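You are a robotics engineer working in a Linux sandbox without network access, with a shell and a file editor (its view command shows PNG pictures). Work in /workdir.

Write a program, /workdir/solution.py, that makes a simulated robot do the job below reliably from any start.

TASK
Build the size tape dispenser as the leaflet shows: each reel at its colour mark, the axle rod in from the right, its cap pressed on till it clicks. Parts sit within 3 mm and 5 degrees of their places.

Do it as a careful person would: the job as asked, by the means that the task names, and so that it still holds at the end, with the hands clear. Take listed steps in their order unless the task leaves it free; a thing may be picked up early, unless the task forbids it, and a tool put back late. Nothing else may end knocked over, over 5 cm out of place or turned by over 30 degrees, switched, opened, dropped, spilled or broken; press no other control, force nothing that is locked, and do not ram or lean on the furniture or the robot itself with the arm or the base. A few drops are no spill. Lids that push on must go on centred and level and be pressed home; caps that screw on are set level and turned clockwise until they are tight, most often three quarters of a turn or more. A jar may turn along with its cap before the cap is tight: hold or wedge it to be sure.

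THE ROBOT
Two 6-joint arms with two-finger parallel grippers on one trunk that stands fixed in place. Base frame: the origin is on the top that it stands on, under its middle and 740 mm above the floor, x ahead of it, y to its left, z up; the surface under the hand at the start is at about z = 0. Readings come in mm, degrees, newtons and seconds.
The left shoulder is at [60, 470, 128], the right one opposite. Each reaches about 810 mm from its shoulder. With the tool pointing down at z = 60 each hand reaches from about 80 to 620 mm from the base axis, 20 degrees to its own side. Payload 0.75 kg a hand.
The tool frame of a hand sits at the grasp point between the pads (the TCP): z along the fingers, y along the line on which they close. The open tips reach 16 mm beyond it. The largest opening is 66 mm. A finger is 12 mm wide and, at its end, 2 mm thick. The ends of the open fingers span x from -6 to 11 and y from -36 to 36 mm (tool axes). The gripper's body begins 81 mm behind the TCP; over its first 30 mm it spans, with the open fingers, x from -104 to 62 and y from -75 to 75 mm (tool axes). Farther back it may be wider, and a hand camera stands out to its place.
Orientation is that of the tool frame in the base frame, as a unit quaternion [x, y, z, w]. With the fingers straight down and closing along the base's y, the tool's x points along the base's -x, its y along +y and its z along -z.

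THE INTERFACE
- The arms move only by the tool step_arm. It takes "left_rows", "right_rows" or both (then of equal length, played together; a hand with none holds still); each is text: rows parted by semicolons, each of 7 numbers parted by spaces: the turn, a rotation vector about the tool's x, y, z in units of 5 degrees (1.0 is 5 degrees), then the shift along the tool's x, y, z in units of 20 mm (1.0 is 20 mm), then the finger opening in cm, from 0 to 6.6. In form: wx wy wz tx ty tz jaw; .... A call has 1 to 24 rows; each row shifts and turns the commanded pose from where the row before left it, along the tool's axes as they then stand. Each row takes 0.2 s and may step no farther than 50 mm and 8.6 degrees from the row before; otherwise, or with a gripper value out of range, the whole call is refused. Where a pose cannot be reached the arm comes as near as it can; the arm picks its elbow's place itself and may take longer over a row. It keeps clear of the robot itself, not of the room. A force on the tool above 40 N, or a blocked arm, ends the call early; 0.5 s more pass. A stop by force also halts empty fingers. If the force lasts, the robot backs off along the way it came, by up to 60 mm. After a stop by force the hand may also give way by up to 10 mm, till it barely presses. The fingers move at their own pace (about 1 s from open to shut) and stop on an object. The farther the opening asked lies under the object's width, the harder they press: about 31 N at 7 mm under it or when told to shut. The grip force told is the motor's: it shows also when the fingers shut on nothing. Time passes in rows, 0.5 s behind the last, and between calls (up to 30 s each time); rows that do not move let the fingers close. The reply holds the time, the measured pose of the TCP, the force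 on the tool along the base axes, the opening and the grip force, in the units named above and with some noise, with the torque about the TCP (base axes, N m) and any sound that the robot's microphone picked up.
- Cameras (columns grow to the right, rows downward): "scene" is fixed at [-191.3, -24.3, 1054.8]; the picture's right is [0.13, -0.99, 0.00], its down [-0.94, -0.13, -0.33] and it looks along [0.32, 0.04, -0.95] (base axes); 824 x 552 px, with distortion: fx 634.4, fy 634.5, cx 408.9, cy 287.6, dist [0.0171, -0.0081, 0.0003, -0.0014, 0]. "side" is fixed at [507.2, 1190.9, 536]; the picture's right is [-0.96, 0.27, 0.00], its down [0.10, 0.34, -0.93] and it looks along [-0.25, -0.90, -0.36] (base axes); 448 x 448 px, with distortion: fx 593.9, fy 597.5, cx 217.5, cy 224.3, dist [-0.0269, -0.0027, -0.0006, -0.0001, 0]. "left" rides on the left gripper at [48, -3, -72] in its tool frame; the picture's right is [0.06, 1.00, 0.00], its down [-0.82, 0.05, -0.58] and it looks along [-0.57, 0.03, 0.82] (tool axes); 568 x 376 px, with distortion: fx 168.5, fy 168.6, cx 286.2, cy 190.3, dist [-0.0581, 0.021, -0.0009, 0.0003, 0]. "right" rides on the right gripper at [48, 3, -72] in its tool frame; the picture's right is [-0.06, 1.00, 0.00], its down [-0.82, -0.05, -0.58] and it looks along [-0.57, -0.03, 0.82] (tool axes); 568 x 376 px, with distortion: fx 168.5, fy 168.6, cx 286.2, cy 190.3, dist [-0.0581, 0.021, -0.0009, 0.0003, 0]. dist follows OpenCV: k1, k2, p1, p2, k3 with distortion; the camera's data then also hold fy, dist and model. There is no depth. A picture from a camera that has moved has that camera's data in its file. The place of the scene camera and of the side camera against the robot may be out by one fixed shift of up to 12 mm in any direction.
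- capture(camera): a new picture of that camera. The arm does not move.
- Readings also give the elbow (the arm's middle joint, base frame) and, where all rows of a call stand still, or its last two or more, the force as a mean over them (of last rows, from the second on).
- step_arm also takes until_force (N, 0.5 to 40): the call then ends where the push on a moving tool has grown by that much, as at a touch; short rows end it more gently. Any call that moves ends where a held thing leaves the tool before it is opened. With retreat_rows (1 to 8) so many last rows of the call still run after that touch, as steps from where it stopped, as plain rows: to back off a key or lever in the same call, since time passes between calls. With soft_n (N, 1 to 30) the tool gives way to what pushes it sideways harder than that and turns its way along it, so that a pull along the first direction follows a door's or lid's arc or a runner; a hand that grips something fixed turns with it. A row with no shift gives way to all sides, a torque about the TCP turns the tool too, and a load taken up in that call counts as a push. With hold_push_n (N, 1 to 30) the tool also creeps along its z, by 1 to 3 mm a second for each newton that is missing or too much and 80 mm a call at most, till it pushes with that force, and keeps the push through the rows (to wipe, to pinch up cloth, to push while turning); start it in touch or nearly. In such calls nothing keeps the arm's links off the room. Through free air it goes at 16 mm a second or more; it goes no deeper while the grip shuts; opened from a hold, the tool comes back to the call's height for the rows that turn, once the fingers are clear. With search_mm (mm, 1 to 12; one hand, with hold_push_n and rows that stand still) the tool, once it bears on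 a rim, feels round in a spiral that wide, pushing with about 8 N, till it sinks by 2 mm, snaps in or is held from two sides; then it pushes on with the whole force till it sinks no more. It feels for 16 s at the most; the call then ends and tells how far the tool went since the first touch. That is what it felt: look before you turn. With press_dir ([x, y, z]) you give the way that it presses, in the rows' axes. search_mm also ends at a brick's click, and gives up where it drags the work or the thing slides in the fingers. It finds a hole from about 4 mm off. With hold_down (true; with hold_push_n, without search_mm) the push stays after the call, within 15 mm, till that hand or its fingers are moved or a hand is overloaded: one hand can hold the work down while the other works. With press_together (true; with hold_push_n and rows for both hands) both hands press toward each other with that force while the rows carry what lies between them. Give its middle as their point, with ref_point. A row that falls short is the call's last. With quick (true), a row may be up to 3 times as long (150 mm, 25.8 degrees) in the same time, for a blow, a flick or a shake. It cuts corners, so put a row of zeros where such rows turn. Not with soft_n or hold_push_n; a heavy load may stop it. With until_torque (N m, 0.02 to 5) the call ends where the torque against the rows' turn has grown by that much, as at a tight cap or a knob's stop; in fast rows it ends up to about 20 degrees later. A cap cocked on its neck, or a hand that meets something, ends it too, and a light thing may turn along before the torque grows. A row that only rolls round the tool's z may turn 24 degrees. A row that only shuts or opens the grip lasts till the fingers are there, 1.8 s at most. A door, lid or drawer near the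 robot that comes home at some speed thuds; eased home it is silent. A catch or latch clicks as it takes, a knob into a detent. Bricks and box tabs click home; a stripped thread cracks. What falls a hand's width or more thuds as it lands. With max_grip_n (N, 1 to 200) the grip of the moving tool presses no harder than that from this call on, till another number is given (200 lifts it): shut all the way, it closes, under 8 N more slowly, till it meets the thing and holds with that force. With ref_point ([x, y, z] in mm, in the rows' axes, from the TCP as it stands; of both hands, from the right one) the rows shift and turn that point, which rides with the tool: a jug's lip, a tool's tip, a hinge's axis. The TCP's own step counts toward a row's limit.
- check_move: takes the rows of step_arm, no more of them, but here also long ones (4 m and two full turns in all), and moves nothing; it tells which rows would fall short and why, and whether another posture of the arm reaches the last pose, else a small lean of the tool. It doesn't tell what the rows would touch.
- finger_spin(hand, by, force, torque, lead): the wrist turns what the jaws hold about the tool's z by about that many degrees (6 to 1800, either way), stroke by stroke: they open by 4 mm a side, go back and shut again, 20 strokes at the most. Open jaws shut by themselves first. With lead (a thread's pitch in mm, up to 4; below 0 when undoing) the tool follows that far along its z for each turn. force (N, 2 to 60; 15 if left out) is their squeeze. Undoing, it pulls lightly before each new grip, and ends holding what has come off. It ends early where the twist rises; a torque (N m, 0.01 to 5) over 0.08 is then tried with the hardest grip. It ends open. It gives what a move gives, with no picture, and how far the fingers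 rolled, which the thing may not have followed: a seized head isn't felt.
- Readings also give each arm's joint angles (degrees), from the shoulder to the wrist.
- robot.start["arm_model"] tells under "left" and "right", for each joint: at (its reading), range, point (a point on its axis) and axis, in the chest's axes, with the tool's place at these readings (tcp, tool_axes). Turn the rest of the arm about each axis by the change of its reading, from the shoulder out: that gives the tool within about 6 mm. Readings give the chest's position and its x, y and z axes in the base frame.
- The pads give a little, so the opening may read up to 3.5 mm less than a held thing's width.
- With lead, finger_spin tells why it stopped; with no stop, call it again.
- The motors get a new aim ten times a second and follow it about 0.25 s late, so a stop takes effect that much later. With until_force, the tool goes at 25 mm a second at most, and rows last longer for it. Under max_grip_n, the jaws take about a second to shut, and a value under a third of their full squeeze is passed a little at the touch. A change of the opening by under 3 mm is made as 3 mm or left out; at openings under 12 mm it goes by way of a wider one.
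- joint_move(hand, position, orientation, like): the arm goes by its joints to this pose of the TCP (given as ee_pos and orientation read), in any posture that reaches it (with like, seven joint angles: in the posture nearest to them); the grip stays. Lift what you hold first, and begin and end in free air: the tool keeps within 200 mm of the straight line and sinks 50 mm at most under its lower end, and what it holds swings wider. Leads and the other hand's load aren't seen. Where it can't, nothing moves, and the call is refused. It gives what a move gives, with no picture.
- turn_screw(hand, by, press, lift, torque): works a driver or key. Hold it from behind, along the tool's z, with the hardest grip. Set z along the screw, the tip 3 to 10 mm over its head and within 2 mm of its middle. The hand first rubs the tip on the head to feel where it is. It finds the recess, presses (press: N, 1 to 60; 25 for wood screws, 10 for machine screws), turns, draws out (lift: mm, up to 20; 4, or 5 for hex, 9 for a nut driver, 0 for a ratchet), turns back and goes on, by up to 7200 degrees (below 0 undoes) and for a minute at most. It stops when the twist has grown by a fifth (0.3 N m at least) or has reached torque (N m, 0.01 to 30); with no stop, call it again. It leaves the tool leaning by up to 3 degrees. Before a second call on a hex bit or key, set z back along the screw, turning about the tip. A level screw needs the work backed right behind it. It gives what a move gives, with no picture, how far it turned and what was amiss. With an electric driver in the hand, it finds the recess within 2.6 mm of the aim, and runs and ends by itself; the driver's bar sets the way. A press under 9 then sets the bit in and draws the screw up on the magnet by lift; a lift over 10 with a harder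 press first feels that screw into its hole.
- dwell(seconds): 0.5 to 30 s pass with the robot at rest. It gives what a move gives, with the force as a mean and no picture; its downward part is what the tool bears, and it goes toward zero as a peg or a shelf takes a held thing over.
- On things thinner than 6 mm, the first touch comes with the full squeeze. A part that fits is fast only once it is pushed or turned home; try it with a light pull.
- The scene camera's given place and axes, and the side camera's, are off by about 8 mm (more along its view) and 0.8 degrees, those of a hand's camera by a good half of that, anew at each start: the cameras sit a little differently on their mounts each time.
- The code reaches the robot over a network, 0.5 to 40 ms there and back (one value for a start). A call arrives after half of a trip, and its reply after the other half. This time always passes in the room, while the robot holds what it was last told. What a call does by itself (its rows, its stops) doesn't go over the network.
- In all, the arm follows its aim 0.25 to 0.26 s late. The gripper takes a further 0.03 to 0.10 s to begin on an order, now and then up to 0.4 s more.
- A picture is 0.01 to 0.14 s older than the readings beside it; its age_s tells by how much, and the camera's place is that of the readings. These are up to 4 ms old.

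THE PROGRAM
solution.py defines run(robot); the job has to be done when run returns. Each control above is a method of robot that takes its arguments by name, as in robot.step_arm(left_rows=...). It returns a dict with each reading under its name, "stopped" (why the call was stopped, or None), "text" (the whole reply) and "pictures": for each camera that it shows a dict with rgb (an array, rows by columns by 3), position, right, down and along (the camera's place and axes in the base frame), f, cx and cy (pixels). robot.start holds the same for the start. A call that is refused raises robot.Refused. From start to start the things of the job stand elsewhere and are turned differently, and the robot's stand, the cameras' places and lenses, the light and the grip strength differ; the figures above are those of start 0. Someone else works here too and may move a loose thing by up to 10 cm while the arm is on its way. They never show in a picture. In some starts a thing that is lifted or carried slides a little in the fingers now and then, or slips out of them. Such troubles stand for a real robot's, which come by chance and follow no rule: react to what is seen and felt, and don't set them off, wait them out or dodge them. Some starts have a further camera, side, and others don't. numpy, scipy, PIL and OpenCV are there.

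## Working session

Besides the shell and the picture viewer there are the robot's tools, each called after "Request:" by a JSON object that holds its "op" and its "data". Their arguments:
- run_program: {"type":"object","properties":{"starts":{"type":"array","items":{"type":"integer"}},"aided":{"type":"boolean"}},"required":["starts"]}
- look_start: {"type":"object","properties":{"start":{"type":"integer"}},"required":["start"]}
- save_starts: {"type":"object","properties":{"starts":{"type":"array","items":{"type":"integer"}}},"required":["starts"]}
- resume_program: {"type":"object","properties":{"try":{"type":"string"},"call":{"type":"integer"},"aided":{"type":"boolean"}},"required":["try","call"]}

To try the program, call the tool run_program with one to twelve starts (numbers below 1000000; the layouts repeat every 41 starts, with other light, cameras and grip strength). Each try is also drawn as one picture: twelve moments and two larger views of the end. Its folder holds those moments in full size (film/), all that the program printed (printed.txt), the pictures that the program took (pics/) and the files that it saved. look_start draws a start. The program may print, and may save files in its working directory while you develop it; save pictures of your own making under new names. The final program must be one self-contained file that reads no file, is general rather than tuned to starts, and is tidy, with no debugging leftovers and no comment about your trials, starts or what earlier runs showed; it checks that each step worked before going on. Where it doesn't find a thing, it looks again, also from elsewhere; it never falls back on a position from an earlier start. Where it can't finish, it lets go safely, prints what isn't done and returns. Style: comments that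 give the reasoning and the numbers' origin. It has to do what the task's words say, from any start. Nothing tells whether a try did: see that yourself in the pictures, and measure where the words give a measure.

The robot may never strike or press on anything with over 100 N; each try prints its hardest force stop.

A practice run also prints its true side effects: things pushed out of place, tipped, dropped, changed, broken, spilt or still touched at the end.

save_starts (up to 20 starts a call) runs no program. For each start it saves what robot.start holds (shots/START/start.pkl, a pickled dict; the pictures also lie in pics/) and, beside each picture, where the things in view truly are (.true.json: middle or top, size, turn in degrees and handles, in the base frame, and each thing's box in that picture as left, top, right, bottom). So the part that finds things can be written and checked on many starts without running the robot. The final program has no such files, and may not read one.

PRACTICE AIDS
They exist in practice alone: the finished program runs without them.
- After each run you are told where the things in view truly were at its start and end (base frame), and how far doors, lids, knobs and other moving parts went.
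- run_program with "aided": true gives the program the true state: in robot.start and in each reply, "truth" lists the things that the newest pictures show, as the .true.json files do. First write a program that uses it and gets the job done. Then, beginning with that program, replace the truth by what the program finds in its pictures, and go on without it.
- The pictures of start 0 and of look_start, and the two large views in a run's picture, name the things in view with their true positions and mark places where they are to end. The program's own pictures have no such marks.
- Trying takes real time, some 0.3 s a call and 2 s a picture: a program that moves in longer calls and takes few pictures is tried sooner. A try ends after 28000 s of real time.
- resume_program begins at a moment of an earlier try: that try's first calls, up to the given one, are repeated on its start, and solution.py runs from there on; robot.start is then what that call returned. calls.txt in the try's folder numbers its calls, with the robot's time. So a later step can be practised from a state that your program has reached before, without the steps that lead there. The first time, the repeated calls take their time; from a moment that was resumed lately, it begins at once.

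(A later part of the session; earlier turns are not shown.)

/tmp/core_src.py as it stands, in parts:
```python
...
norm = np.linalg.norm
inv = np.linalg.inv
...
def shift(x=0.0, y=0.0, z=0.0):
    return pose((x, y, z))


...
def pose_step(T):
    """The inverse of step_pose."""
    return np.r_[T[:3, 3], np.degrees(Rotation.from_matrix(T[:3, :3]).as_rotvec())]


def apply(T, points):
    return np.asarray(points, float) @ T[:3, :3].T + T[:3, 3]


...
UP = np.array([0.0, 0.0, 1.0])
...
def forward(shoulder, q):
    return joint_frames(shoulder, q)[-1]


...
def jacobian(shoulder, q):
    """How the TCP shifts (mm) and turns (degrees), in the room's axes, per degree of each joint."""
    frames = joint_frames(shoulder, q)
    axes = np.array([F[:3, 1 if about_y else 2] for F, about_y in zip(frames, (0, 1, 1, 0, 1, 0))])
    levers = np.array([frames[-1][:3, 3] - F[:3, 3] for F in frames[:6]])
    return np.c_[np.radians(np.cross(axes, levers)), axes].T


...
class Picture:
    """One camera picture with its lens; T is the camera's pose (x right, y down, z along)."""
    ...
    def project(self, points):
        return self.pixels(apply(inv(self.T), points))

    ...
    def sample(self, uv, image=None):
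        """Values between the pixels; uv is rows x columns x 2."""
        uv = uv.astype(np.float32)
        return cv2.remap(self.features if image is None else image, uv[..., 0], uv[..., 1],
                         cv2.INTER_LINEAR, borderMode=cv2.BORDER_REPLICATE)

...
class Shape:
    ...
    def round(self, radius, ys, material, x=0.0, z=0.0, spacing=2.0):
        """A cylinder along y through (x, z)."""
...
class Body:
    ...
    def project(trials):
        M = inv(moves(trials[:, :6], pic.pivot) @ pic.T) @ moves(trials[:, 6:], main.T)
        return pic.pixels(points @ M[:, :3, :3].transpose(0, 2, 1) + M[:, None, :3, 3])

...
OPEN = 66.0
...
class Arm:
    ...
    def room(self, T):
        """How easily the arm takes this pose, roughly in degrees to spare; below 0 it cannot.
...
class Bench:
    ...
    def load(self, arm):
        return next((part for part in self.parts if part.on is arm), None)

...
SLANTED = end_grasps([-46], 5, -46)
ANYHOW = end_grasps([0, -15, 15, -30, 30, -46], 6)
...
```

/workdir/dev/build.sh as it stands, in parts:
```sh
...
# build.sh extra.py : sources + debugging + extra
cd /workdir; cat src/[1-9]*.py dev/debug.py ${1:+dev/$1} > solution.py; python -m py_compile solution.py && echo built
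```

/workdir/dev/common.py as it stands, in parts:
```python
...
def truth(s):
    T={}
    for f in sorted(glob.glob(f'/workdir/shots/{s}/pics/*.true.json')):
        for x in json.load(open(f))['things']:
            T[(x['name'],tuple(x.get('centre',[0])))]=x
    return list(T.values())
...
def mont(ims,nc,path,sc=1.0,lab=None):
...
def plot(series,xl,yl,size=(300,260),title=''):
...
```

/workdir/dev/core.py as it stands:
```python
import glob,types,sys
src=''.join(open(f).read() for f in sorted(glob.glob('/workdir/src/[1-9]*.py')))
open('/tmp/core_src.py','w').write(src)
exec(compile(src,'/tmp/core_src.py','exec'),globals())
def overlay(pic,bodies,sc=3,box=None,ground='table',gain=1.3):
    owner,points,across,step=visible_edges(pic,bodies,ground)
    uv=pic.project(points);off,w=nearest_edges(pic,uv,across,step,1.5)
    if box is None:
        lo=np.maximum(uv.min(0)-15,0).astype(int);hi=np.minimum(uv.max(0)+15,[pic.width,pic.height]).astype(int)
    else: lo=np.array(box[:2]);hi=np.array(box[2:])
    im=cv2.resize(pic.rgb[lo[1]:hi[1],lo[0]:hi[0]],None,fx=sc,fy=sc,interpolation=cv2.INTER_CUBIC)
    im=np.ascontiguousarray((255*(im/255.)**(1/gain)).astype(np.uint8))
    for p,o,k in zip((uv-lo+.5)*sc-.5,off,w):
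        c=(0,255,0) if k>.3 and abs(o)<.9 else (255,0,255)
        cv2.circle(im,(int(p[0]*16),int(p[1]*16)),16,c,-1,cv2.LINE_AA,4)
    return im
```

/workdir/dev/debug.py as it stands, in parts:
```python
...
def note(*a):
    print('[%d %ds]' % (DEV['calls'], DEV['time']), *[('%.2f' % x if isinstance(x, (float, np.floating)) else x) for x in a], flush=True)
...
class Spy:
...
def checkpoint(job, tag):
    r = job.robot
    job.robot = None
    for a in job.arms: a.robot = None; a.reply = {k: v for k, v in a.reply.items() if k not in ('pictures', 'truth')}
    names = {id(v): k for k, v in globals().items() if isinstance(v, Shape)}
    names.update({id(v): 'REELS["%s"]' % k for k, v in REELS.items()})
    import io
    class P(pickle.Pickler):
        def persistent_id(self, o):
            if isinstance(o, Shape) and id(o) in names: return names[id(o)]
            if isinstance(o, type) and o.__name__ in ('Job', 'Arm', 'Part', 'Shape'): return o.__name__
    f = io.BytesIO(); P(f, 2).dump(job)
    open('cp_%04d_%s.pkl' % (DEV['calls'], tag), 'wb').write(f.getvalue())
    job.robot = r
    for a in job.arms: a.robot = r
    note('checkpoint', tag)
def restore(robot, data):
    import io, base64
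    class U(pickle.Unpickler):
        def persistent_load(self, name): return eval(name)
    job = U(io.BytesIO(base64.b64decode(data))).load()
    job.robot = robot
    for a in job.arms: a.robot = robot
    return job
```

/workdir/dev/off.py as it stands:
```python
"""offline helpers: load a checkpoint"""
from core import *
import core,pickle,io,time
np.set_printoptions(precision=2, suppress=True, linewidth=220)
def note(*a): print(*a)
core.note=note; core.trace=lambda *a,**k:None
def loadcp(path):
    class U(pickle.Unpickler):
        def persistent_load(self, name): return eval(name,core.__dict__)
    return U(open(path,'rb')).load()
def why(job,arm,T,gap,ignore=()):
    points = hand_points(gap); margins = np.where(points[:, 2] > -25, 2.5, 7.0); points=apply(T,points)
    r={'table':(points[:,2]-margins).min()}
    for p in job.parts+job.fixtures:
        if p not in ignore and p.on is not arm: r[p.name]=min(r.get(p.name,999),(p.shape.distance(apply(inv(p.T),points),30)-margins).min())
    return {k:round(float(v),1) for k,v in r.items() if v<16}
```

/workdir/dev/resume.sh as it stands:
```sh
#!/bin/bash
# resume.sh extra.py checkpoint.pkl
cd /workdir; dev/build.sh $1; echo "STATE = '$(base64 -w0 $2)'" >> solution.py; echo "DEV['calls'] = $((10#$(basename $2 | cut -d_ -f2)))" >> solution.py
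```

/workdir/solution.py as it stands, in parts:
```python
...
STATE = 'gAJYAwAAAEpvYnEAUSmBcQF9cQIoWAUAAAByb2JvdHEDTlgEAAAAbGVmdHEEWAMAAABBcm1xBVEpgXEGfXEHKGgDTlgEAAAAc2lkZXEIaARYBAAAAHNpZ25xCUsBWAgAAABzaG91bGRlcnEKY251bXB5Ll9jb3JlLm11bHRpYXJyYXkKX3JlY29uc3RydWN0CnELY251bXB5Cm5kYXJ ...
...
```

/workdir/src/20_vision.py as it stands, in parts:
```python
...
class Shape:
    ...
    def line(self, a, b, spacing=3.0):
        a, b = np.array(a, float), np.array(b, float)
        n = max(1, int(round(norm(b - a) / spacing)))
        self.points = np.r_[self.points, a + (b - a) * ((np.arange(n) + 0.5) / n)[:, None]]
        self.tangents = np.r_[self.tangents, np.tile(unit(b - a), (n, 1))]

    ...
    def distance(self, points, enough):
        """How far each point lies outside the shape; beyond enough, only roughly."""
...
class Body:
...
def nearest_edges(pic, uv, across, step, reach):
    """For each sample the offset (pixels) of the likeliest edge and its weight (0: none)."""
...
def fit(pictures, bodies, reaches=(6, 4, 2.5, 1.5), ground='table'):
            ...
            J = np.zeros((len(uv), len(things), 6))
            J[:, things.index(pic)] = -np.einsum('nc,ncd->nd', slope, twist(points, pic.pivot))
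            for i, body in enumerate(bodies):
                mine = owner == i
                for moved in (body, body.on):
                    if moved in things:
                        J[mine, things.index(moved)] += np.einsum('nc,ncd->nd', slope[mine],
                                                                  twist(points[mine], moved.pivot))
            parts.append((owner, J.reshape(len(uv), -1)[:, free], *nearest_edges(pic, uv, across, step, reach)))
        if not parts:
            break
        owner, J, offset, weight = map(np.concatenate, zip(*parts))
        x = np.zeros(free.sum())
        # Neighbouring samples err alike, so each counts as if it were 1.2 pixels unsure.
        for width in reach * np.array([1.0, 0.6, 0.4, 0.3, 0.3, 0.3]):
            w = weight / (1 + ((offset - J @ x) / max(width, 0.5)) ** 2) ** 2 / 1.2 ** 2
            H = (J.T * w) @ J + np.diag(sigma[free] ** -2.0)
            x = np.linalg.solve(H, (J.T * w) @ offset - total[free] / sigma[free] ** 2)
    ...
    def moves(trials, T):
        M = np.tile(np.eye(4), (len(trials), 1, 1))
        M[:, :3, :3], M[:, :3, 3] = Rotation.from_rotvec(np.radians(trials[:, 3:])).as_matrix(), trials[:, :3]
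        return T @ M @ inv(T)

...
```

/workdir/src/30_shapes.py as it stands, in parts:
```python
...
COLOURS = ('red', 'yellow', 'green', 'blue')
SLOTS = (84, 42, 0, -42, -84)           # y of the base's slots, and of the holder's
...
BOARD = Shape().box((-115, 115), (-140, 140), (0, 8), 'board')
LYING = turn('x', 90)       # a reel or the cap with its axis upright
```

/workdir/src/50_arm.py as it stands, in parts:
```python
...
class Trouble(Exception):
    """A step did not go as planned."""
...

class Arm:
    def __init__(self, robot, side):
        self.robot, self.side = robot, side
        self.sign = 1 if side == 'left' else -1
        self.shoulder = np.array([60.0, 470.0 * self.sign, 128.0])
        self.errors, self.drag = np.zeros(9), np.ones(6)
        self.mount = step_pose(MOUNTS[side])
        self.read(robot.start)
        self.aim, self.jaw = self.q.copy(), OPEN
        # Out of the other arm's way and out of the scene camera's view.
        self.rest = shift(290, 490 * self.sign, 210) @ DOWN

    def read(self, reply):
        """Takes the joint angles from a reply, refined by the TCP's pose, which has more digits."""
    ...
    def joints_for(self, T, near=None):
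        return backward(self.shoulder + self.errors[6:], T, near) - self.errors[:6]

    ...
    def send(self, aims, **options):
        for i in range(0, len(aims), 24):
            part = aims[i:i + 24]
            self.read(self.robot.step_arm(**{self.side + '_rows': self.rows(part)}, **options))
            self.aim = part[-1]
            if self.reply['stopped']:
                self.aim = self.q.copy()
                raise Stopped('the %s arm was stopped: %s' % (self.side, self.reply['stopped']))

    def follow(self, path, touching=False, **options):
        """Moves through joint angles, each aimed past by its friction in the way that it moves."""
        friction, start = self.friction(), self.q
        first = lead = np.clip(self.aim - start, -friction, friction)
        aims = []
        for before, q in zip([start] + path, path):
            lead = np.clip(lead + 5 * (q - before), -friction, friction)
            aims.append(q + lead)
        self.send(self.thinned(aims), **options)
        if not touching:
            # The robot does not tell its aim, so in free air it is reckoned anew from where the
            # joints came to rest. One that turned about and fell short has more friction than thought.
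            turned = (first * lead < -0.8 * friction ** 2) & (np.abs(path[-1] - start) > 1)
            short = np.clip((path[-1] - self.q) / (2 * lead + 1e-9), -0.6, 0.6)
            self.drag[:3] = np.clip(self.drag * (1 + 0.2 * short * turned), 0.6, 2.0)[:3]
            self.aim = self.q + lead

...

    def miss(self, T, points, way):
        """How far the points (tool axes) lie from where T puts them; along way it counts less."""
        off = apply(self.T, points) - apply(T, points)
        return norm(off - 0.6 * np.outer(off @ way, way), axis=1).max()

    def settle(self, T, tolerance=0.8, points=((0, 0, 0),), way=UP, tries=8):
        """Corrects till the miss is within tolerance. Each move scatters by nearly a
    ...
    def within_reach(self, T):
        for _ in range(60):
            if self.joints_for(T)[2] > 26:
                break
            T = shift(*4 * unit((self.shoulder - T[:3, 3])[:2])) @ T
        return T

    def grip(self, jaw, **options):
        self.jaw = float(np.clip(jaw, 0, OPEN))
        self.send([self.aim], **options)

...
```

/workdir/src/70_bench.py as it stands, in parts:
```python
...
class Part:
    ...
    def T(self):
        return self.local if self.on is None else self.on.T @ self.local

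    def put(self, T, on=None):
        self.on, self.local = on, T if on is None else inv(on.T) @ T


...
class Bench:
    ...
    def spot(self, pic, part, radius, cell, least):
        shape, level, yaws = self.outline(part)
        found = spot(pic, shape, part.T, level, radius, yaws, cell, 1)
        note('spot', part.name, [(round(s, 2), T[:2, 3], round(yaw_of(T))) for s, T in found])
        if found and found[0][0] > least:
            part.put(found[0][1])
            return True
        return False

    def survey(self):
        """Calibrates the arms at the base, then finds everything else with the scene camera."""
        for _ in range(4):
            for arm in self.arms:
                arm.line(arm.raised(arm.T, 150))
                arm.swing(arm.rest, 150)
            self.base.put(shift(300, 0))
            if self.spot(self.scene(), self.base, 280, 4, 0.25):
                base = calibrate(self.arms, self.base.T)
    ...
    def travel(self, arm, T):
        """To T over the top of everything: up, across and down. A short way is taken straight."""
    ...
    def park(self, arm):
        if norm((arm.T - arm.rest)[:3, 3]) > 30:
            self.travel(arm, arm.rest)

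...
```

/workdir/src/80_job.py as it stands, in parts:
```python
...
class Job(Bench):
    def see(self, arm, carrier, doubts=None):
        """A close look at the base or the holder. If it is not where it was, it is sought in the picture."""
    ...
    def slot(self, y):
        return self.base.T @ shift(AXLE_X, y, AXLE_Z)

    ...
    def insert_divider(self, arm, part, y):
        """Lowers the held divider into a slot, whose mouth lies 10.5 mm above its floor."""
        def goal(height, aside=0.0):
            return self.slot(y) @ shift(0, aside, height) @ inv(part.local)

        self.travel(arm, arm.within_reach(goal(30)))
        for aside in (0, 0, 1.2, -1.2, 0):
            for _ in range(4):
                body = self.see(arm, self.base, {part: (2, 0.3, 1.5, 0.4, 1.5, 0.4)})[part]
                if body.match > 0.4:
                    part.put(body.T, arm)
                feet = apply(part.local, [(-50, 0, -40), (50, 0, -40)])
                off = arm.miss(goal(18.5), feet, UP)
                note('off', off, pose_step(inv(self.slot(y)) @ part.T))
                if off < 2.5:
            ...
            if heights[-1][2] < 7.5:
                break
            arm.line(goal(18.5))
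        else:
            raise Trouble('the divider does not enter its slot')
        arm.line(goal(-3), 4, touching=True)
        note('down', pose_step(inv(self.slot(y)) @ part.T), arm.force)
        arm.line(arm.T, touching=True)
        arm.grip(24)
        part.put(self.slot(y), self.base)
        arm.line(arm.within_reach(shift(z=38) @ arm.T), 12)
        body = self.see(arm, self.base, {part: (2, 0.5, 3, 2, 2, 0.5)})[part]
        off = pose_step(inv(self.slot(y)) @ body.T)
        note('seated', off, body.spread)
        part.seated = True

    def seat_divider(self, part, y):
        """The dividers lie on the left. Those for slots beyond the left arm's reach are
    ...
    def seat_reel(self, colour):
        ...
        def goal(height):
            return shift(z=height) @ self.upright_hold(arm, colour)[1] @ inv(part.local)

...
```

View /workdir/v/a.png

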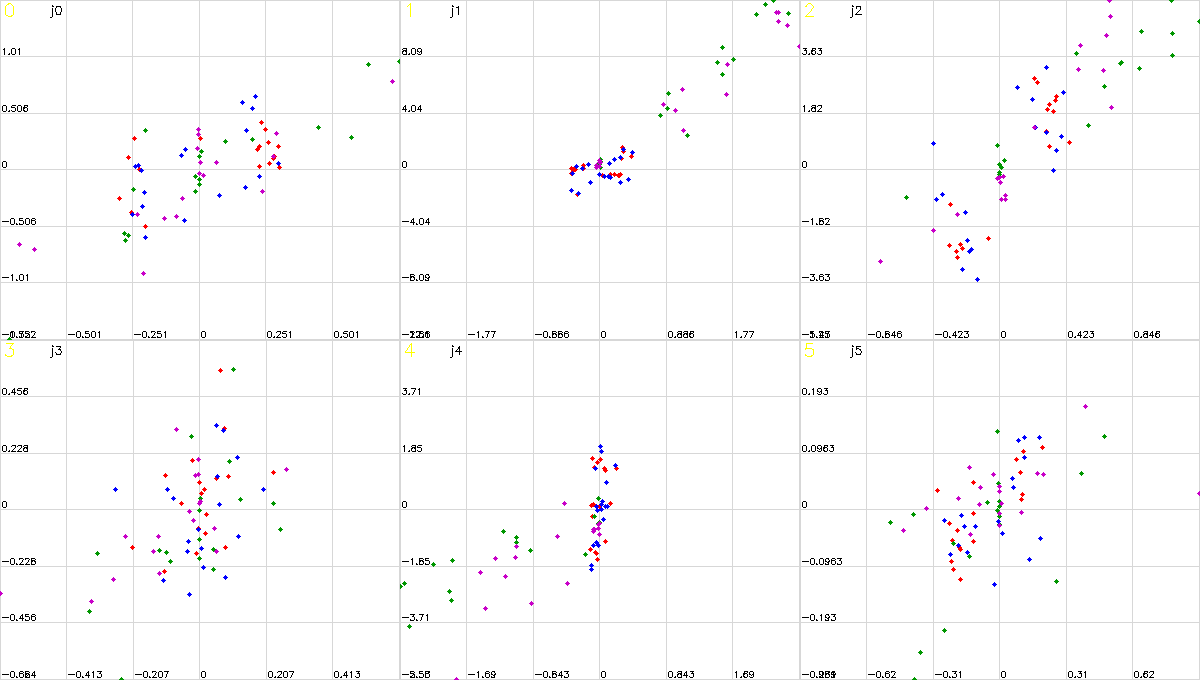

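```bash
cd /workdir/dev && cat > t2.py <<'E'
from off import *
log=pickle.load(open('../runs/017_start3/log.pkl','rb'))
D=[]
for side,tag,aim,q,W,W1 in log:
    sh=np.array([60,470*(1 if side=='left' else -1),128.])
    J=jacobian(sh,q);Jm=np.r_[J[:3]/1000*180/np.pi,J[3:]]
    D.append((tag,Jm,aim-q,W))
K0=np.radians([43,265,227,10,37,10.4])
def model(K,J,d,lam,kind):
    t=K*d
    if kind==0: return -np.linalg.pinv(J[:3].T)@t
    if kind==1: return -np.linalg.solve(J@J.T+lam**2*np.eye(6),J@t)[:3]
    if kind==2: return -np.linalg.solve(J[:3,:3].T,t[:3])
for kind in (0,1,2):
  for sel in ('press','free'):
    S=[x for x in D if x[0]==sel and norm(x[2])>0.1]
    f=lambda x:np.concatenate([model(K0*np.exp(x[:6]),J,d,x[6],kind)-W[:3] for _,J,d,W in S]+[x[:6]*2])
    r=least_squares(f,np.r_[np.zeros(6),0.01],loss='soft_l1')
    print(kind,sel,np.degrees(K0*np.exp(r.x[:6])),r.x[6],np.std(r.fun[:-6]),np.median(abs(r.fun[:-6])))
for t,J,d,W in D[:20]: print(t,d,W,-np.linalg.solve(J.T,K0*d))
E
python t2.py
```

```text
0 press [ 74.17 250.57 312.96  12.06 107.84  10.4 ] 0.01 2.3592152191940703 1.5038754056693682
0 free [ 54.99 208.96 448.54  10.05  36.87  10.4 ] 0.01 2.360540970653894 1.294215846232494
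1 press [ 67.43 270.01 208.43  10.53 146.97  10.99] 0.12403978944840634 2.845949000260438 1.3182831837383873
1 free [ 51.37 244.87 184.85  10.03  27.16  10.53] -2.5651676388556854e-05 1.708772549995059 0.8886289360165489
2 press [ 58.42 242.26 172.61  10.    37.    10.4 ] 0.01 3.698151534031734 2.2124956535027556
2 free [ 49.59 165.04 181.18  10.    37.    10.4 ] 0.01 2.646114924102429 1.6157477609988216
free [ 0.28  0.15 -0.07  0.02 -0.11  0.11] [-2.5   5.9   0.7   0.06 -0.05  0.02] [-1.61  2.6   1.19 -0.46 -0.31  0.02]
free [ 0.26 -0.22  0.22 -0.    0.02 -0.18] [ 3.3  -8.2  -0.9   0.1   0.01 -0.12] [ 1.89 -6.03 -0.79  1.17  0.39 -0.06]
free [ 0.    0.19 -0.26  0.09 -0.03 -0.12] [-3.9   7.9   0.4  -0.11 -0.04  0.05] [-2.55  6.58  0.08 -1.31 -0.47  0.02]
free [-0.24  0.29  0.32 -0.1   0.   -0.12] [-0.3  -1.    2.    0.01  0.08 -0.05] [ 1.07 -1.43  3.93  0.24  0.19 -0.02]
free [ 0.26 -0.21  0.24  0.02 -0.09  0.1 ] [ 2.5  -8.7  -1.2   0.13 -0.02  0.02] [ 1.81 -6.46 -0.17  1.34  0.37  0.01]
free [-0.2   0.04 -0.28 -0.21 -0.04 -0.12] [-1.4   7.6   0.4  -0.08  0.03 -0.01] [-1.26  4.81 -0.93 -0.93 -0.28 -0.04]
free [ 0.23 -0.3  -0.31  0.   -0.11  0.1 ] [-0.6  -0.5  -5.1  -0.03 -0.09  0.06] [-0.87  0.91 -3.88 -0.09 -0.16  0.01]
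free [-0.3   0.32  0.3  -0.01  0.15 -0.22] [ 1.2  -0.9   3.3   0.08  0.06 -0.05] [ 0.89 -0.33  4.01 -0.    0.24 -0.05]
free [-0.26  0.31  0.3  -0.11 -0.07 -0.23] [ 1.4  -0.1   3.9  -0.06  0.01 -0.09] [ 0.99 -0.94  4.27  0.22  0.23 -0.03]
press [-0.28  0.92  0.66 -0.09 -1.21 -0.21] [ 0.9   2.4  15.9   0.23  0.25 -0.05] [ 0.94 -0.76 13.64  0.85  0.49 -0.02]
press [-0.28  1.63  0.78 -0.1  -1.87 -0.14] [-0.3   6.3  26.3   0.31  0.41 -0.07] [-1.19  5.05 22.2   0.08  0.22 -0.02]
press [-0.27  2.31  0.9  -0.12 -2.53  0.26] [-1.5   9.6  37.    0.45  0.53 -0.11] [-3.29 10.28 30.47 -0.55 -0.09  0.04]
press [ 0.75  2.52  0.57  0.11 -2.41  0.49] [-8.8  15.5  36.1   0.27  0.17  0.13] [-8.01 17.12 30.86 -1.99 -1.05  0.05]
press [-0.72  2.21  1.1  -0.24 -2.47 -0.37] [ 1.3  10.1  36.    0.45  0.54 -0.23] [-0.66  6.47 30.17  0.17  0.5  -0.06]
press [ 0.45  2.09  1.27 -0.03 -2.1   0.38] [-3.4   5.8  33.1   0.45  0.34  0.07] [-1.95  2.03 29.13  0.9   0.1   0.09]
press [ 0.01  0.01 -0.02  0.   -0.01  0.  ] [ 0.4  -2.3   0.    0.1   0.03 -0.01] [-0.13  0.32  0.04 -0.06 -0.02 -0.  ]
press [ 0.2   1.79  0.49  0.09 -1.05 -0.01] [-2.    3.   23.1   0.35  0.23  0.05] [-4.64 11.8  21.04 -1.73 -0.62 -0.03]
press [-0.25  1.18 -0.59  0.25 -0.18 -0.4 ] [-2.2   7.5   8.6  -0.06 -0.02 -0.01] [-7.33 22.71  9.27 -4.46 -1.29 -0.15]
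free [ 0.23 -0.33  0.34  0.01  0.08 -0.22] [ 2.4  -5.3  -2.3  -0.03 -0.02 -0.12] [ 4.68 -7.89 -2.22  1.53  0.9   0.09]
free [-0.23 -0.34  0.35  0.08  0.21 -0.23] [ 4.2  -5.6  -2.1   0.06  0.12  0.02] [ 5.44 -7.74 -2.6   1.48  1.02  0.26]
```

```bash
cd /workdir/dev && cat > t2.py <<'E'
from off import *
from common import plot,mont
log=pickle.load(open('../runs/017_start3/log.pkl','rb'))
R=[]
for side,tag,aim,q,W,W1 in log:
    if tag!='press' or norm(aim-q)<.3: continue
    sh=np.array([60,470*(1 if side=='left' else -1),128.])
    Jp=np.array([(apply(forward(sh,q+1e-3*e),(3,0,16))-apply(forward(sh,q),(3,0,16)))*1e3 for e in np.eye(6)])/1000*180/np.pi
    R.append((side,aim-q,-Jp@W[:3],q))
ims=[]
for j in range(6):
    s=[([r[1][j] for r in R if r[0]==sd],[r[2][j] for r in R if r[0]==sd]) for sd in('left','right')]
    m=max(abs(r[2][j]) for r in R);mx=max(abs(r[1][j]) for r in R)
    ims.append(plot(s,(-mx,mx),(-m,m),(400,300),'j%d'%j))
    x=np.array([r[1][j] for r in R]);y=np.array([r[2][j] for r in R]);k=x@y/(x@x);print(j,np.degrees(k),np.degrees(y@y/(x@y)),np.std(y-k*x))
mont(ims,3,'a.png')
E
python t2.py
```

```text
0 77.6918967915738 106.85566258580366 0.321207732195806
1 261.42623863739857 271.5423412067806 1.6305116937837703
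2 279.23020237858253 308.55779580089666 1.166089934851506
3 38.785532078265575 136.17149175914744 0.24570546393459541
4 73.3075267140268 106.6025126516007 1.2913808157165152
5 0.3261926413045256 69.2395830534739 0.028933655396513772
```

View /workdir/v/a.png

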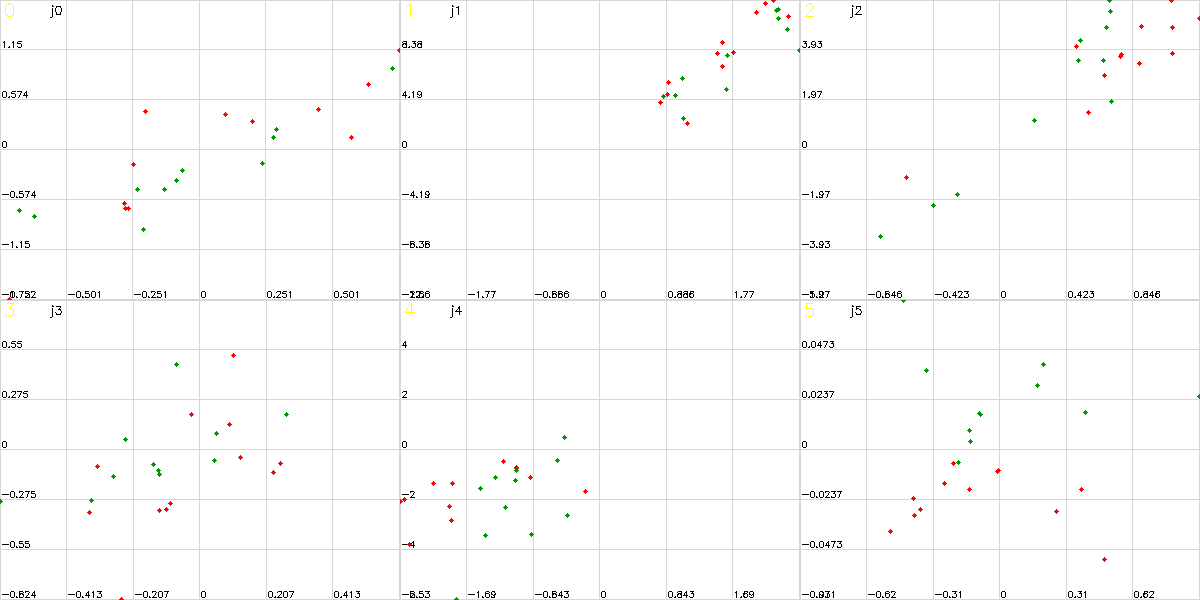

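```bash
cd /workdir/dev && python tv.py 014_start3 19 39 014_start8 31 35 -f
```

```text
(no output)
```

View /workdir/v/a.png

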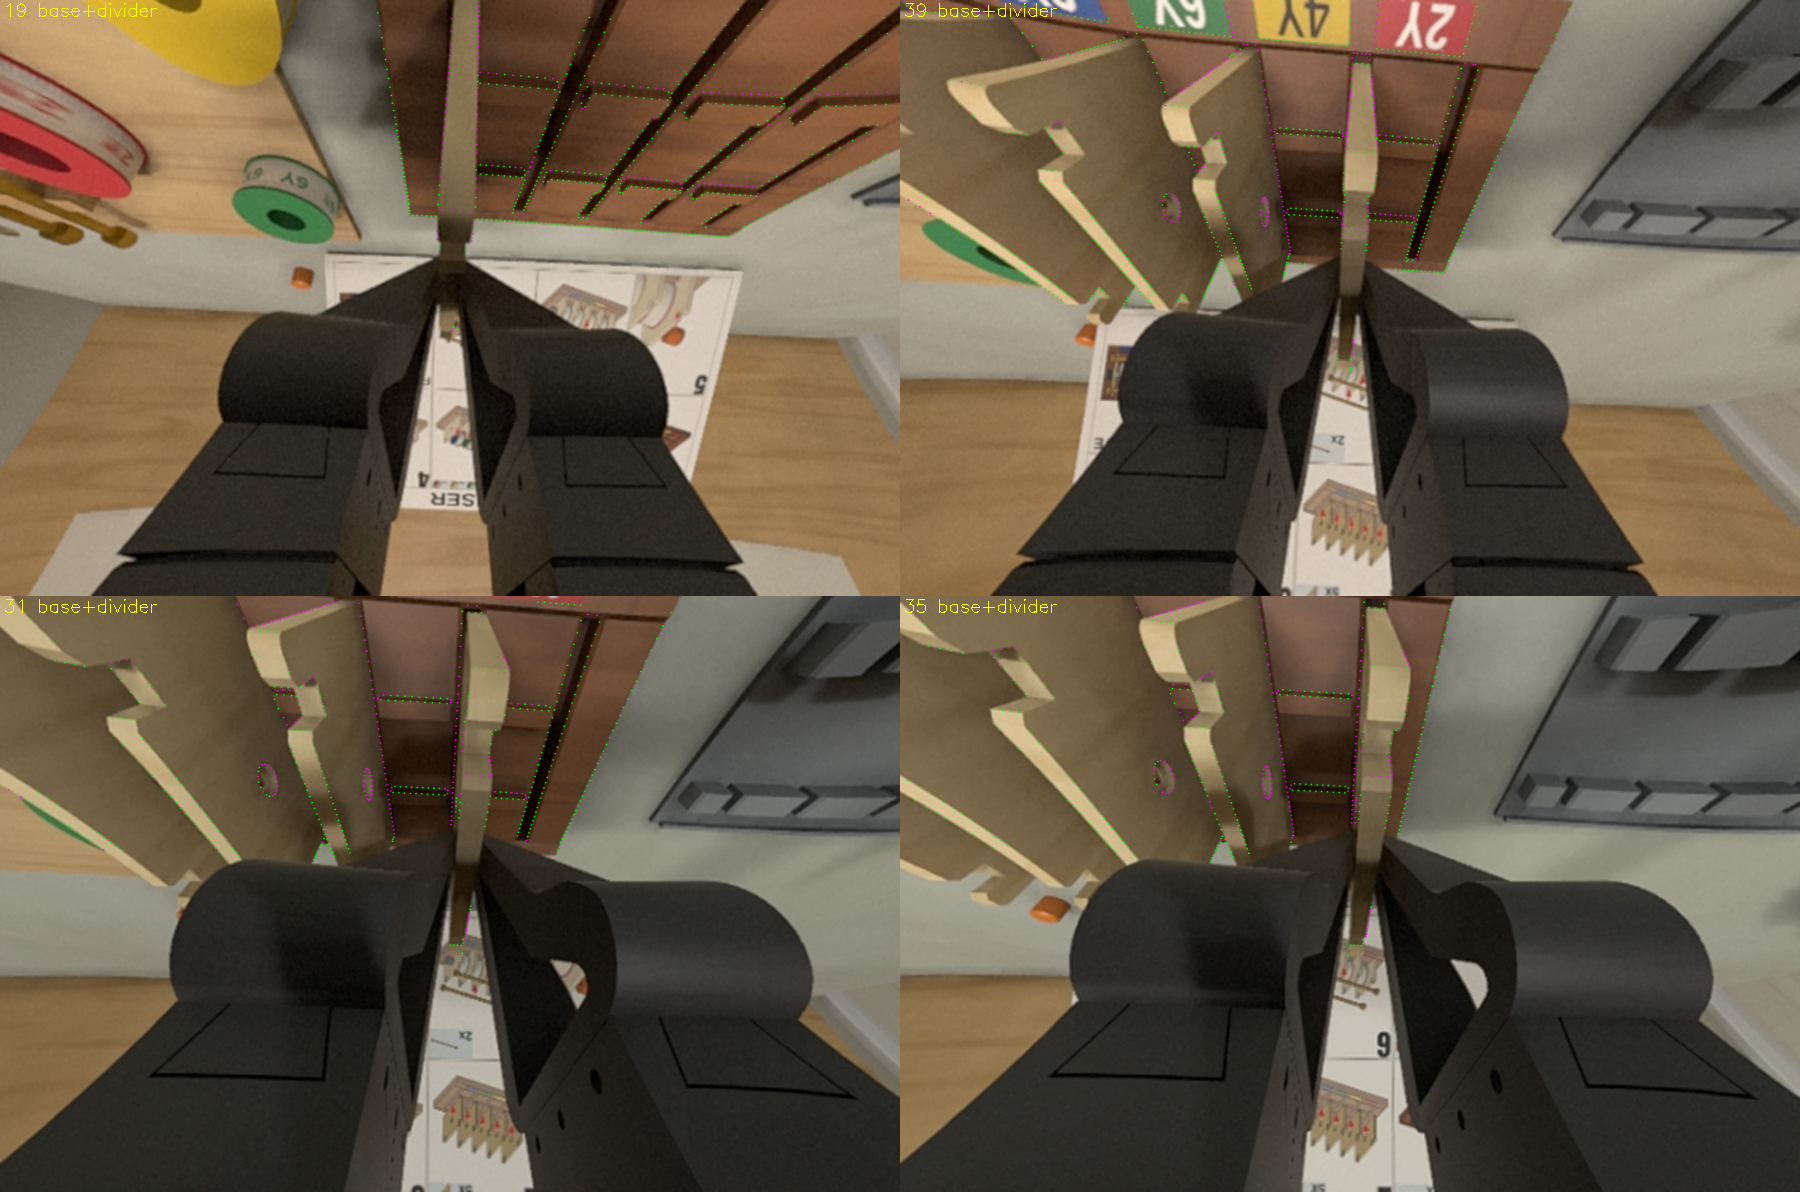

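```bash
cd /workdir && python - <<'E'
import re
def sub(f,a,b,n=1):
    s=open(f).read(); assert a in s,(f,a); open(f,'w').write(s.replace(a,b,n))
sub('src/20_vision.py',"""            parts.append((owner, J.reshape(len(uv), -1)[:, free], *nearest_edges(pic, uv, across, step, reach)))
""","""            # The shapes are true to about 0.3 mm, which near the lens is more than a pixel.
            scale = np.hypot(1, 0.3 * norm(slope, axis=1))
            offset, weight = nearest_edges(pic, uv, across, step, reach + 0.5)
            parts.append((owner, J.reshape(len(uv), -1)[:, free] / scale[:, None], offset / scale, weight))
""")
sub('src/30_shapes.py',"TH=3.1","TH=3.0")
sub('src/50_arm.py',"""        self.aim, self.jaw = self.q.copy(), OPEN
""","""        self.aim, self.bent, self.jaw = self.q.copy(), np.zeros(6), OPEN
""")
sub('src/50_arm.py',"""                self.aim = self.q.copy()
                raise""","""                self.aim, self.bent = self.q.copy(), np.zeros(6)
                raise""")
sub('src/50_arm.py',"""    def follow(self, path, touching=False, **options):
        \"\"\"Moves through joint angles, each aimed past by its friction in the way that it moves.\"\"\"
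        friction, start = self.friction(), self.q
        first""","""    def bend(self, force, point):
        \"\"\"How far to aim each joint past its angle for a point (tool axes) to push with this force.
        Aiming the tool straight into what it touches would make it slide off sideways.\"\"\"
        J = jacobian(self.shoulder, self.q)
        lever = self.T[:3, :3] @ np.asarray(point, float)
        torques = np.degrees((J[:3].T + np.cross(np.radians(J[3:].T), lever)) @ force) / 1000
        return np.degrees(torques / STIFFNESS)

    def follow(self, path, touching=False, bend=np.zeros(6), **options):
        \"\"\"Moves through joint angles, each aimed past by its friction in the way that it moves.\"\"\"
        friction, start = self.friction(), self.q + self.bent
        path = [q + bent for q, bent in zip(path, np.linspace(self.bent, bend, len(path) + 1)[1:])]
        self.bent = bend
        first""")
sub('src/50_arm.py',"""    def miss(self""","""    def press(self, force, point=(0, 0, 0), T=None, rows=3):
        \"\"\"Pushes with a force, from where the hand is or on its way to T.\"\"\"
        end = self.q if T is None else self.joints_for(T, self.q)
        self.follow(list(np.linspace(self.q, end, rows + 1)[1:]), True, self.bend(force, point))

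    def miss(self""")
sub('src/50_arm.py',"""class Arm:
""","""# N m per radian, from presses on the table.
STIFFNESS = np.array([80, 280, 250, 50, 45, 15.0])


class Arm:
""")
sub('src/70_bench.py',"""            part.put(found[0][1])
            return True
        return False
""","""            part.put(found[0][1])
            if part is self.cap or part in self.reels.values():
                part.put(self.resting(part, *part.T[:2, 3]))
            return True
        return False

    def resting(self, part, x, y):
        \"\"\"A reel or the cap on end: on the board, on the table, or tilted across the board's edge.\"\"\"
        outside = BOARD.distance(apply(inv(self.board.T), [(x, y, 4)]), 100)[0]
        under = 8 if outside < 2 else 4 if outside < part.width / 2 else 0
        return shift(x, y, under + part.shape.points[:, 1].max()) @ LYING
""")
s=open('src/80_job.py').read()
a=s.index("        self.travel(arm, arm.within_reach(goal(30)))\n        for aside");b=s.index("        arm.grip(24)")
s=s[:a]+'''        def height():
            return apply(inv(self.slot(y)), part.T[:3, 3])[2]

        self.travel(arm, arm.within_reach(goal(30)))
        for aside in (0, 0, 0, 1, -1, 0, 1, -1, 1.8, -1.8):
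            for _ in range(4):
                body = self.see(arm, self.base, {part: (2, 0.3, 1.5, 0.4, 1.5, 0.4)})[part]
                if body.match > 0.4:
                    part.put(body.T, arm)
                feet = apply(part.local, [(-50, 0, -40), (50, 0, -40)])
                off = arm.miss(goal(20), feet, UP)
                note('off', off, pose_step(inv(self.slot(y)) @ part.T))
                if off < 2.5:
                    break
                arm.settle(goal(20), 1.5, feet)
            arm.line(goal(17.5, aside))
            miss = arm.settle(goal(15, aside), 0.9, feet)
            arm.line(goal(9.5, aside), 3, touching=True)
            first = pose_step(inv(self.slot(y)) @ part.T)
            arm.press(-4 * UP, feet.mean(0), goal(height(), aside))
            note('miss', miss, first, pose_step(inv(self.slot(y)) @ part.T))
            if height() < 8.5:
                break
            arm.line(goal(20))
        else:
            raise Trouble('the divider does not enter its slot')
        arm.press(-5 * UP, feet.mean(0), goal(0))
        note('down', pose_step(inv(self.slot(y)) @ part.T), arm.force)
        arm.line(arm.T, touching=True)
'''+s[b:]
s=s.replace("whose mouth lies 10.5 mm above","whose mouth lies 12 mm above")
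open('src/80_job.py','w').write(s)
sub('dev/debug.py',"""    for a in job.arms: a.robot = robot
""","""    for a in job.arms:
        a.robot = robot
        if not hasattr(a, 'bent'): a.bent = np.zeros(6)
    if 'patch' in globals(): patch(job)
""")
E
cat > dev/run1.py <<'E'
def patch(job):
    for p in [*job.reels.values(),job.cap]:
        if p.on is None and p.T[2,3]==16: p.put(job.resting(p,*p.T[:2,3]))
def run(robot):
    robot=Spy(robot)
    if 'STATE' in globals(): job=restore(robot,STATE)
    else:
        job=Job(robot);job.survey();checkpoint(job,'survey')
    try:
        for part,y in zip(job.dividers,SLOTS[::-1]):
            if not part.seated: job.seat_divider(part,y);checkpoint(job,'div')
        for c in COLOURS:
            if not job.reels[c].seated: job.seat_reel(c);checkpoint(job,c)
        for a in job.arms: job.park(a)
    except Trouble as e: note('TROUBLE',e)
E
dev/resume.sh run1.py runs/014_start8/cp_0199_div.pkl
```

```text
built
```

Request:
{"op": "resume_program", "data": {"try": "014_start8", "call": 199, "aided": true}}

```text
start 8: the program ran to its end; ended at 433 s after 132 calls; force stops 0; side effects: none; picture: runs/018_start8/film.png
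truly, at the start (base frame, mm): tape dispenser base middle [287.0, 50.0, 14.0], turned -90.0 degrees; plywood divider middle [277.0, 414.0, 43.0], turned -90.0 degrees; plywood divider middle [277.0, 372.0, 43.0], turned -90.0 degrees; plywood divider middle [277.0, 330.0, 43.0], turned -90.0 degrees; plywood divider middle [277.0, 288.0, 43.0], turned -90.0 degrees; plywood divider middle [277.0, 246.0, 43.0], turned -90.0 degrees; size tape reel middle [309.0, -230.0, 20.0], turned -90.0 degrees; size tape reel middle [217.0, -123.0, 20.0], turned 15.0 degrees; size tape reel middle [339.0, -113.0, 20.0], turned -89.0 degrees; size tape reel middle [225.0, -230.0, 20.0], turned 30.0 degrees; axle rod middle [297.0, -365.0, 26.0], turned -90.0 degrees; guide roller middle [297.0, -289.0, 26.0], turned -90.0 degrees; guide roller middle [297.0, -327.0, 26.0], turned -90.0 degrees; end cap middle [463.0, -168.0, 10.0], turned 150.0 degrees; tape dispenser leaflet middle [542.0, 80.0, 133.0], turned -86.0 degrees; reel board middle [297.0, -250.0, 13.0], turned -90.0 degrees
truly, at the end (base frame, mm): tape dispenser base middle [287.0, 50.0, 14.0], turned -90.0 degrees; plywood divider middle [291.0, 134.0, 48.0], turned -90.0 degrees; plywood divider middle [291.0, 92.0, 48.0], turned -90.0 degrees; plywood divider middle [291.0, 50.0, 48.0], turned -90.0 degrees; plywood divider middle [291.0, 8.0, 48.0], turned -90.0 degrees; plywood divider middle [290.0, -34.0, 48.0], turned -90.0 degrees; size tape reel middle [291.0, 114.0, 50.0], turned -1.0 degrees; size tape reel middle [291.0, 70.0, 49.0], turned 0.0 degrees; size tape reel middle [339.0, -113.0, 20.0], turned -89.0 degrees; size tape reel middle [225.0, -230.0, 20.0], turned 30.0 degrees; axle rod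 middle [297.0, -365.0, 26.0], turned -90.0 degrees; guide roller middle [297.0, -289.0, 26.0], turned -90.0 degrees; guide roller middle [297.0, -327.0, 26.0], turned -90.0 degrees; end cap middle [463.0, -168.0, 10.0], turned 150.0 degrees; hemmed pair of shorts middle [281.0, -526.0, 32.0], its own corners (two of the hem, then the upper outer ends) [[267.0, -507.0, 1.0], [269.0, -589.0, 1.0], [333.0, -585.0, 3.0], [334.0, -465.0, 2.0]], the middle of its top edge [344.0, -523.0, 2.0], 16% lying open; tape dispenser leaflet middle [542.0, 80.0, 133.0], turned -86.0 degrees
0.    0.19]
[261 344s] took red reel 54.20
[267 349s]   #8 base+red reel BASE 171/0.74 DIVIDER 116/0.58 DIVIDER 141/0.89 DIVIDER 40/0.78 DIVIDER 0/0.00 DIVIDER 141/0.69 red 212/0.77
[267 349s] hold [-0.03  0.06 -0.82 -0.72 -0.    0.45] at [  -0.33   -2.16   68.8    -0.84    1.09 -179.62]
[274 358s]   #9 base+red reel BASE 121/0.70 DIVIDER 132/0.46 DIVIDER 138/0.87 DIVIDER 140/0.79 DIVIDER 26/0.88 DIVIDER 181/0.59 red 161/0.66
[274 358s] hold [ 0.09 -0.03 -0.05 -0.2   0.   -0.21] at [ -0.56   0.81  24.58  -0.07  -0.22 179.75]
[278 364s] lowered [-0.66 -0.57 -0.89 -0.24  0.24 -0.22] [ 2.4 -4.3  8.8]
[283 369s]   #10 base+red reel BASE 185/0.74 DIVIDER 122/0.42 DIVIDER 145/0.88 DIVIDER 175/0.78 DIVIDER 105/0.84 DIVIDER 162/0.67 red 127/0.62
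[283 369s] seated [ 0.3  -0.11  0.75 -0.37  0.   -1.03] [0.4  1.11 1.32 1.58 0.   0.64]
[283 369s] checkpoint red
[288 378s] spot yellow reel [(0.49, array([ 217. , -127.5]), 0)]
[288 378s]   #11 yellow reel yel 242/0.72
[288 378s] sight yellow reel [ 217.96 -127.22   20.01] [0.   0.01 1.  ] [0.26 0.3  0.16 0.48 0.   0.35]
[293 384s] took yellow reel 54.20
[296 387s]   #12 yellow reel yel 206/0.65
[296 387s] hold [-0.04  0.73 -0.25  0.3   0.   -0.38] [0.19 0.15 0.35 0.29 0.   0.39]
[302 397s]   #13 yellow reel yel 211/0.63
[302 397s] hold [-0.01 -0.09 -0.81 -0.56  0.   -0.08] [0.15 0.14 0.29 0.24 0.   0.33]
[306 401s] lowered [ 0.19 -0.44 -1.55 -0.14 -0.26  0.02] [-0.3  1.8  4.8]
[311 407s]   #14 yellow reel yel 240/0.81
[311 407s] stood [ 0.15  0.66 -0.63 -0.76  0.    0.07]
[313 410s] took yellow reel 54.20
[319 416s]   #15 base+yellow reel BASE 195/0.69 DIVIDER 148/0.65 DIVIDER 51/0.82 DIVIDER 2/1.00 DIVIDER 137/0.79 DIVIDER 174/0.77 red 119/0.73 yel 205/0.69
[319 416s] hold [ 0.04  0.13 -1.05 -0.6  -0.    0.25] at [  -0.31   -1.14   68.44   -0.34    0.91 -179.27]
[323 422s]   #16 base+yellow reel BASE 121/0.66 DIVIDER 151/0.56 DIVIDER 144/0.74 DIVIDER 36/0.89 DIVIDER 179/0.73 DIVIDER 117/0.72 red 104/0.65 yel 147/0.59
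[323 422s] hold [-0.04  0.08 -0.15 -0.13  0.   -0.18] at [ -0.8    1.8   23.59  -0.16   0.05 179.88]
[326 428s] lowered [ 0.08  1.34 -0.88  0.07 -0.24  0.02] [-1.2 -0.4  5.8]
[331 433s]   #17 base+yellow reel BASE 215/0.67 DIVIDER 152/0.63 DIVIDER 173/0.79 DIVIDER 100/0.83 DIVIDER 154/0.77 DIVIDER 106/0.72 red 132/0.70 yel 135/0.65
[331 433s] seated [ 0.06 -1.27  0.24  0.1   0.    0.37] [0.38 1.13 1.36 1.59 0.   0.66]
[331 433s] checkpoint yellow
[331 433s] TROUBLE there is no room to grasp the green reel
```

```bash
cd /workdir/dev && cat > t2.py <<'E'
from off import *
from common import truth,load,mont
job=loadcp('../runs/018_start8/cp_0331_yellow.pkl')
p=job.reels['green'];print(p.T[:3,3])
for G,c in SLANTED[::2]+ANYHOW[:18:3]:
    T=p.T@G
    print(T[:3,2],round(job.right.room(T)),round(job.left.room(T)),why(job,job.right,T,66,[p]))
for s in (0,1,2,8): print([t for t in truth(s) if 'leaflet' in t['name']])
ims=[]
for s in range(0,40,2):
    pic=Picture(load(s)['pictures']['scene'])
    g=np.stack(np.meshgrid(np.arange(900,350,-2.),np.arange(350,-400,-2.),[0],indexing='ij'),-1)[:,:,0]
    ims.append(pic.sample(pic.project(g),pic.rgb))
mont(ims,5,'a.png',lab=list(range(0,40,2)))
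E
python t2.py; ls ../runs/018_start8/pics | head -3;  ls ../runs/014_start8/pics | grep scene
```

```text
[ 337.5  -115.     16.02]
[ 0.72  0.   -0.69] 35 -6 {'table': 5.7, 'base': 3.0, 'board': -2.3, 'divider': -7.2}
[ 0.55  0.46 -0.69] 2 -21 {'table': 5.7, 'board': -2.3}
[ 0.12  0.71 -0.69] 15 -21 {'table': 5.7, 'board': -2.3}
[-0.36  0.62 -0.69] 36 -21 {'table': 5.7, 'board': -2.3, 'leaflet': 12.3}
[-0.68  0.25 -0.69] 21 -21 {'table': 5.7, 'base': 11.7, 'board': -2.3, 'leaflet': -10.5}
[-0.68 -0.25 -0.69] 1 -21 {'table': 5.7, 'base': -1.5, 'board': -2.3, 'divider': -9.5, 'leaflet': -10.5}
[-0.36 -0.62 -0.69] -11 6 {'table': 5.7, 'base': 5.7, 'board': -2.3, 'divider': -7.3, 'leaflet': 12.3}
[ 0.12 -0.71 -0.69] 11 10 {'table': 5.7, 'base': -3.9, 'board': -2.3, 'divider': -9.8}
[ 0.55 -0.46 -0.69] 27 19 {'table': 5.7, 'base': -1.0, 'board': -2.3, 'divider': -8.9}
[ 0.  0. -1.] 38 -21 {'table': 7.5, 'base': 7.8, 'board': -0.5, 'divider': -5.6}
[ 0.  0. -1.] 37 -21 {'table': 7.5, 'board': -0.5, 'divider': 7.0}
[ 0.  0. -1.] 38 -21 {'table': 7.5, 'board': -0.5}
[ 0.  0. -1.] 38 -21 {'table': 7.5, 'base': 7.8, 'board': -0.5, 'divider': -5.6}
[ 0.  0. -1.] -3 -21 {'table': 7.5, 'board': -0.5, 'divider': 13.1}
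[ 0.  0. -1.] 38 -21 {'table': 7.5, 'board': -0.5, 'divider': 15.3}
[{'name': 'tape dispenser leaflet', 'centre': [555.0, 52.0, 133.0], 'size': [420.0, 193.0, 265.0], 'yaw': -89.0, 'tilt': 0, 'foot_top_z': [0.0, 265.0], 'box': [-15, 130, 99, 339]}]
[{'name': 'tape dispenser leaflet', 'centre': [533.0, 71.0, 133.0], 'size': [420.0, 193.0, 265.0], 'yaw': -92.0, 'tilt': 0, 'foot_top_z': [0.0, 265.0], 'box': [-17, 99, 170, 300]}]
[{'name': 'tape dispenser leaflet', 'centre': [538.0, 23.0, 133.0], 'size': [420.0, 193.0, 265.0], 'yaw': -92.0, 'tilt': 0, 'foot_top_z': [0.0, 265.0], 'box': [-15, 71, 138, 324]}]
[{'name': 'tape dispenser leaflet', 'centre': [542.0, 80.0, 133.0], 'size': [420.0, 193.0, 265.0], 'yaw': -86.0, 'tilt': 0, 'foot_top_z': [0.0, 265.0], 'box': [239, 129, 413, 289]}]
231_left.json
231_left.png
237_right.json
000_scene.json
000_scene.png
006_scene.json
006_scene.png
071_scene.json
071_scene.png
```

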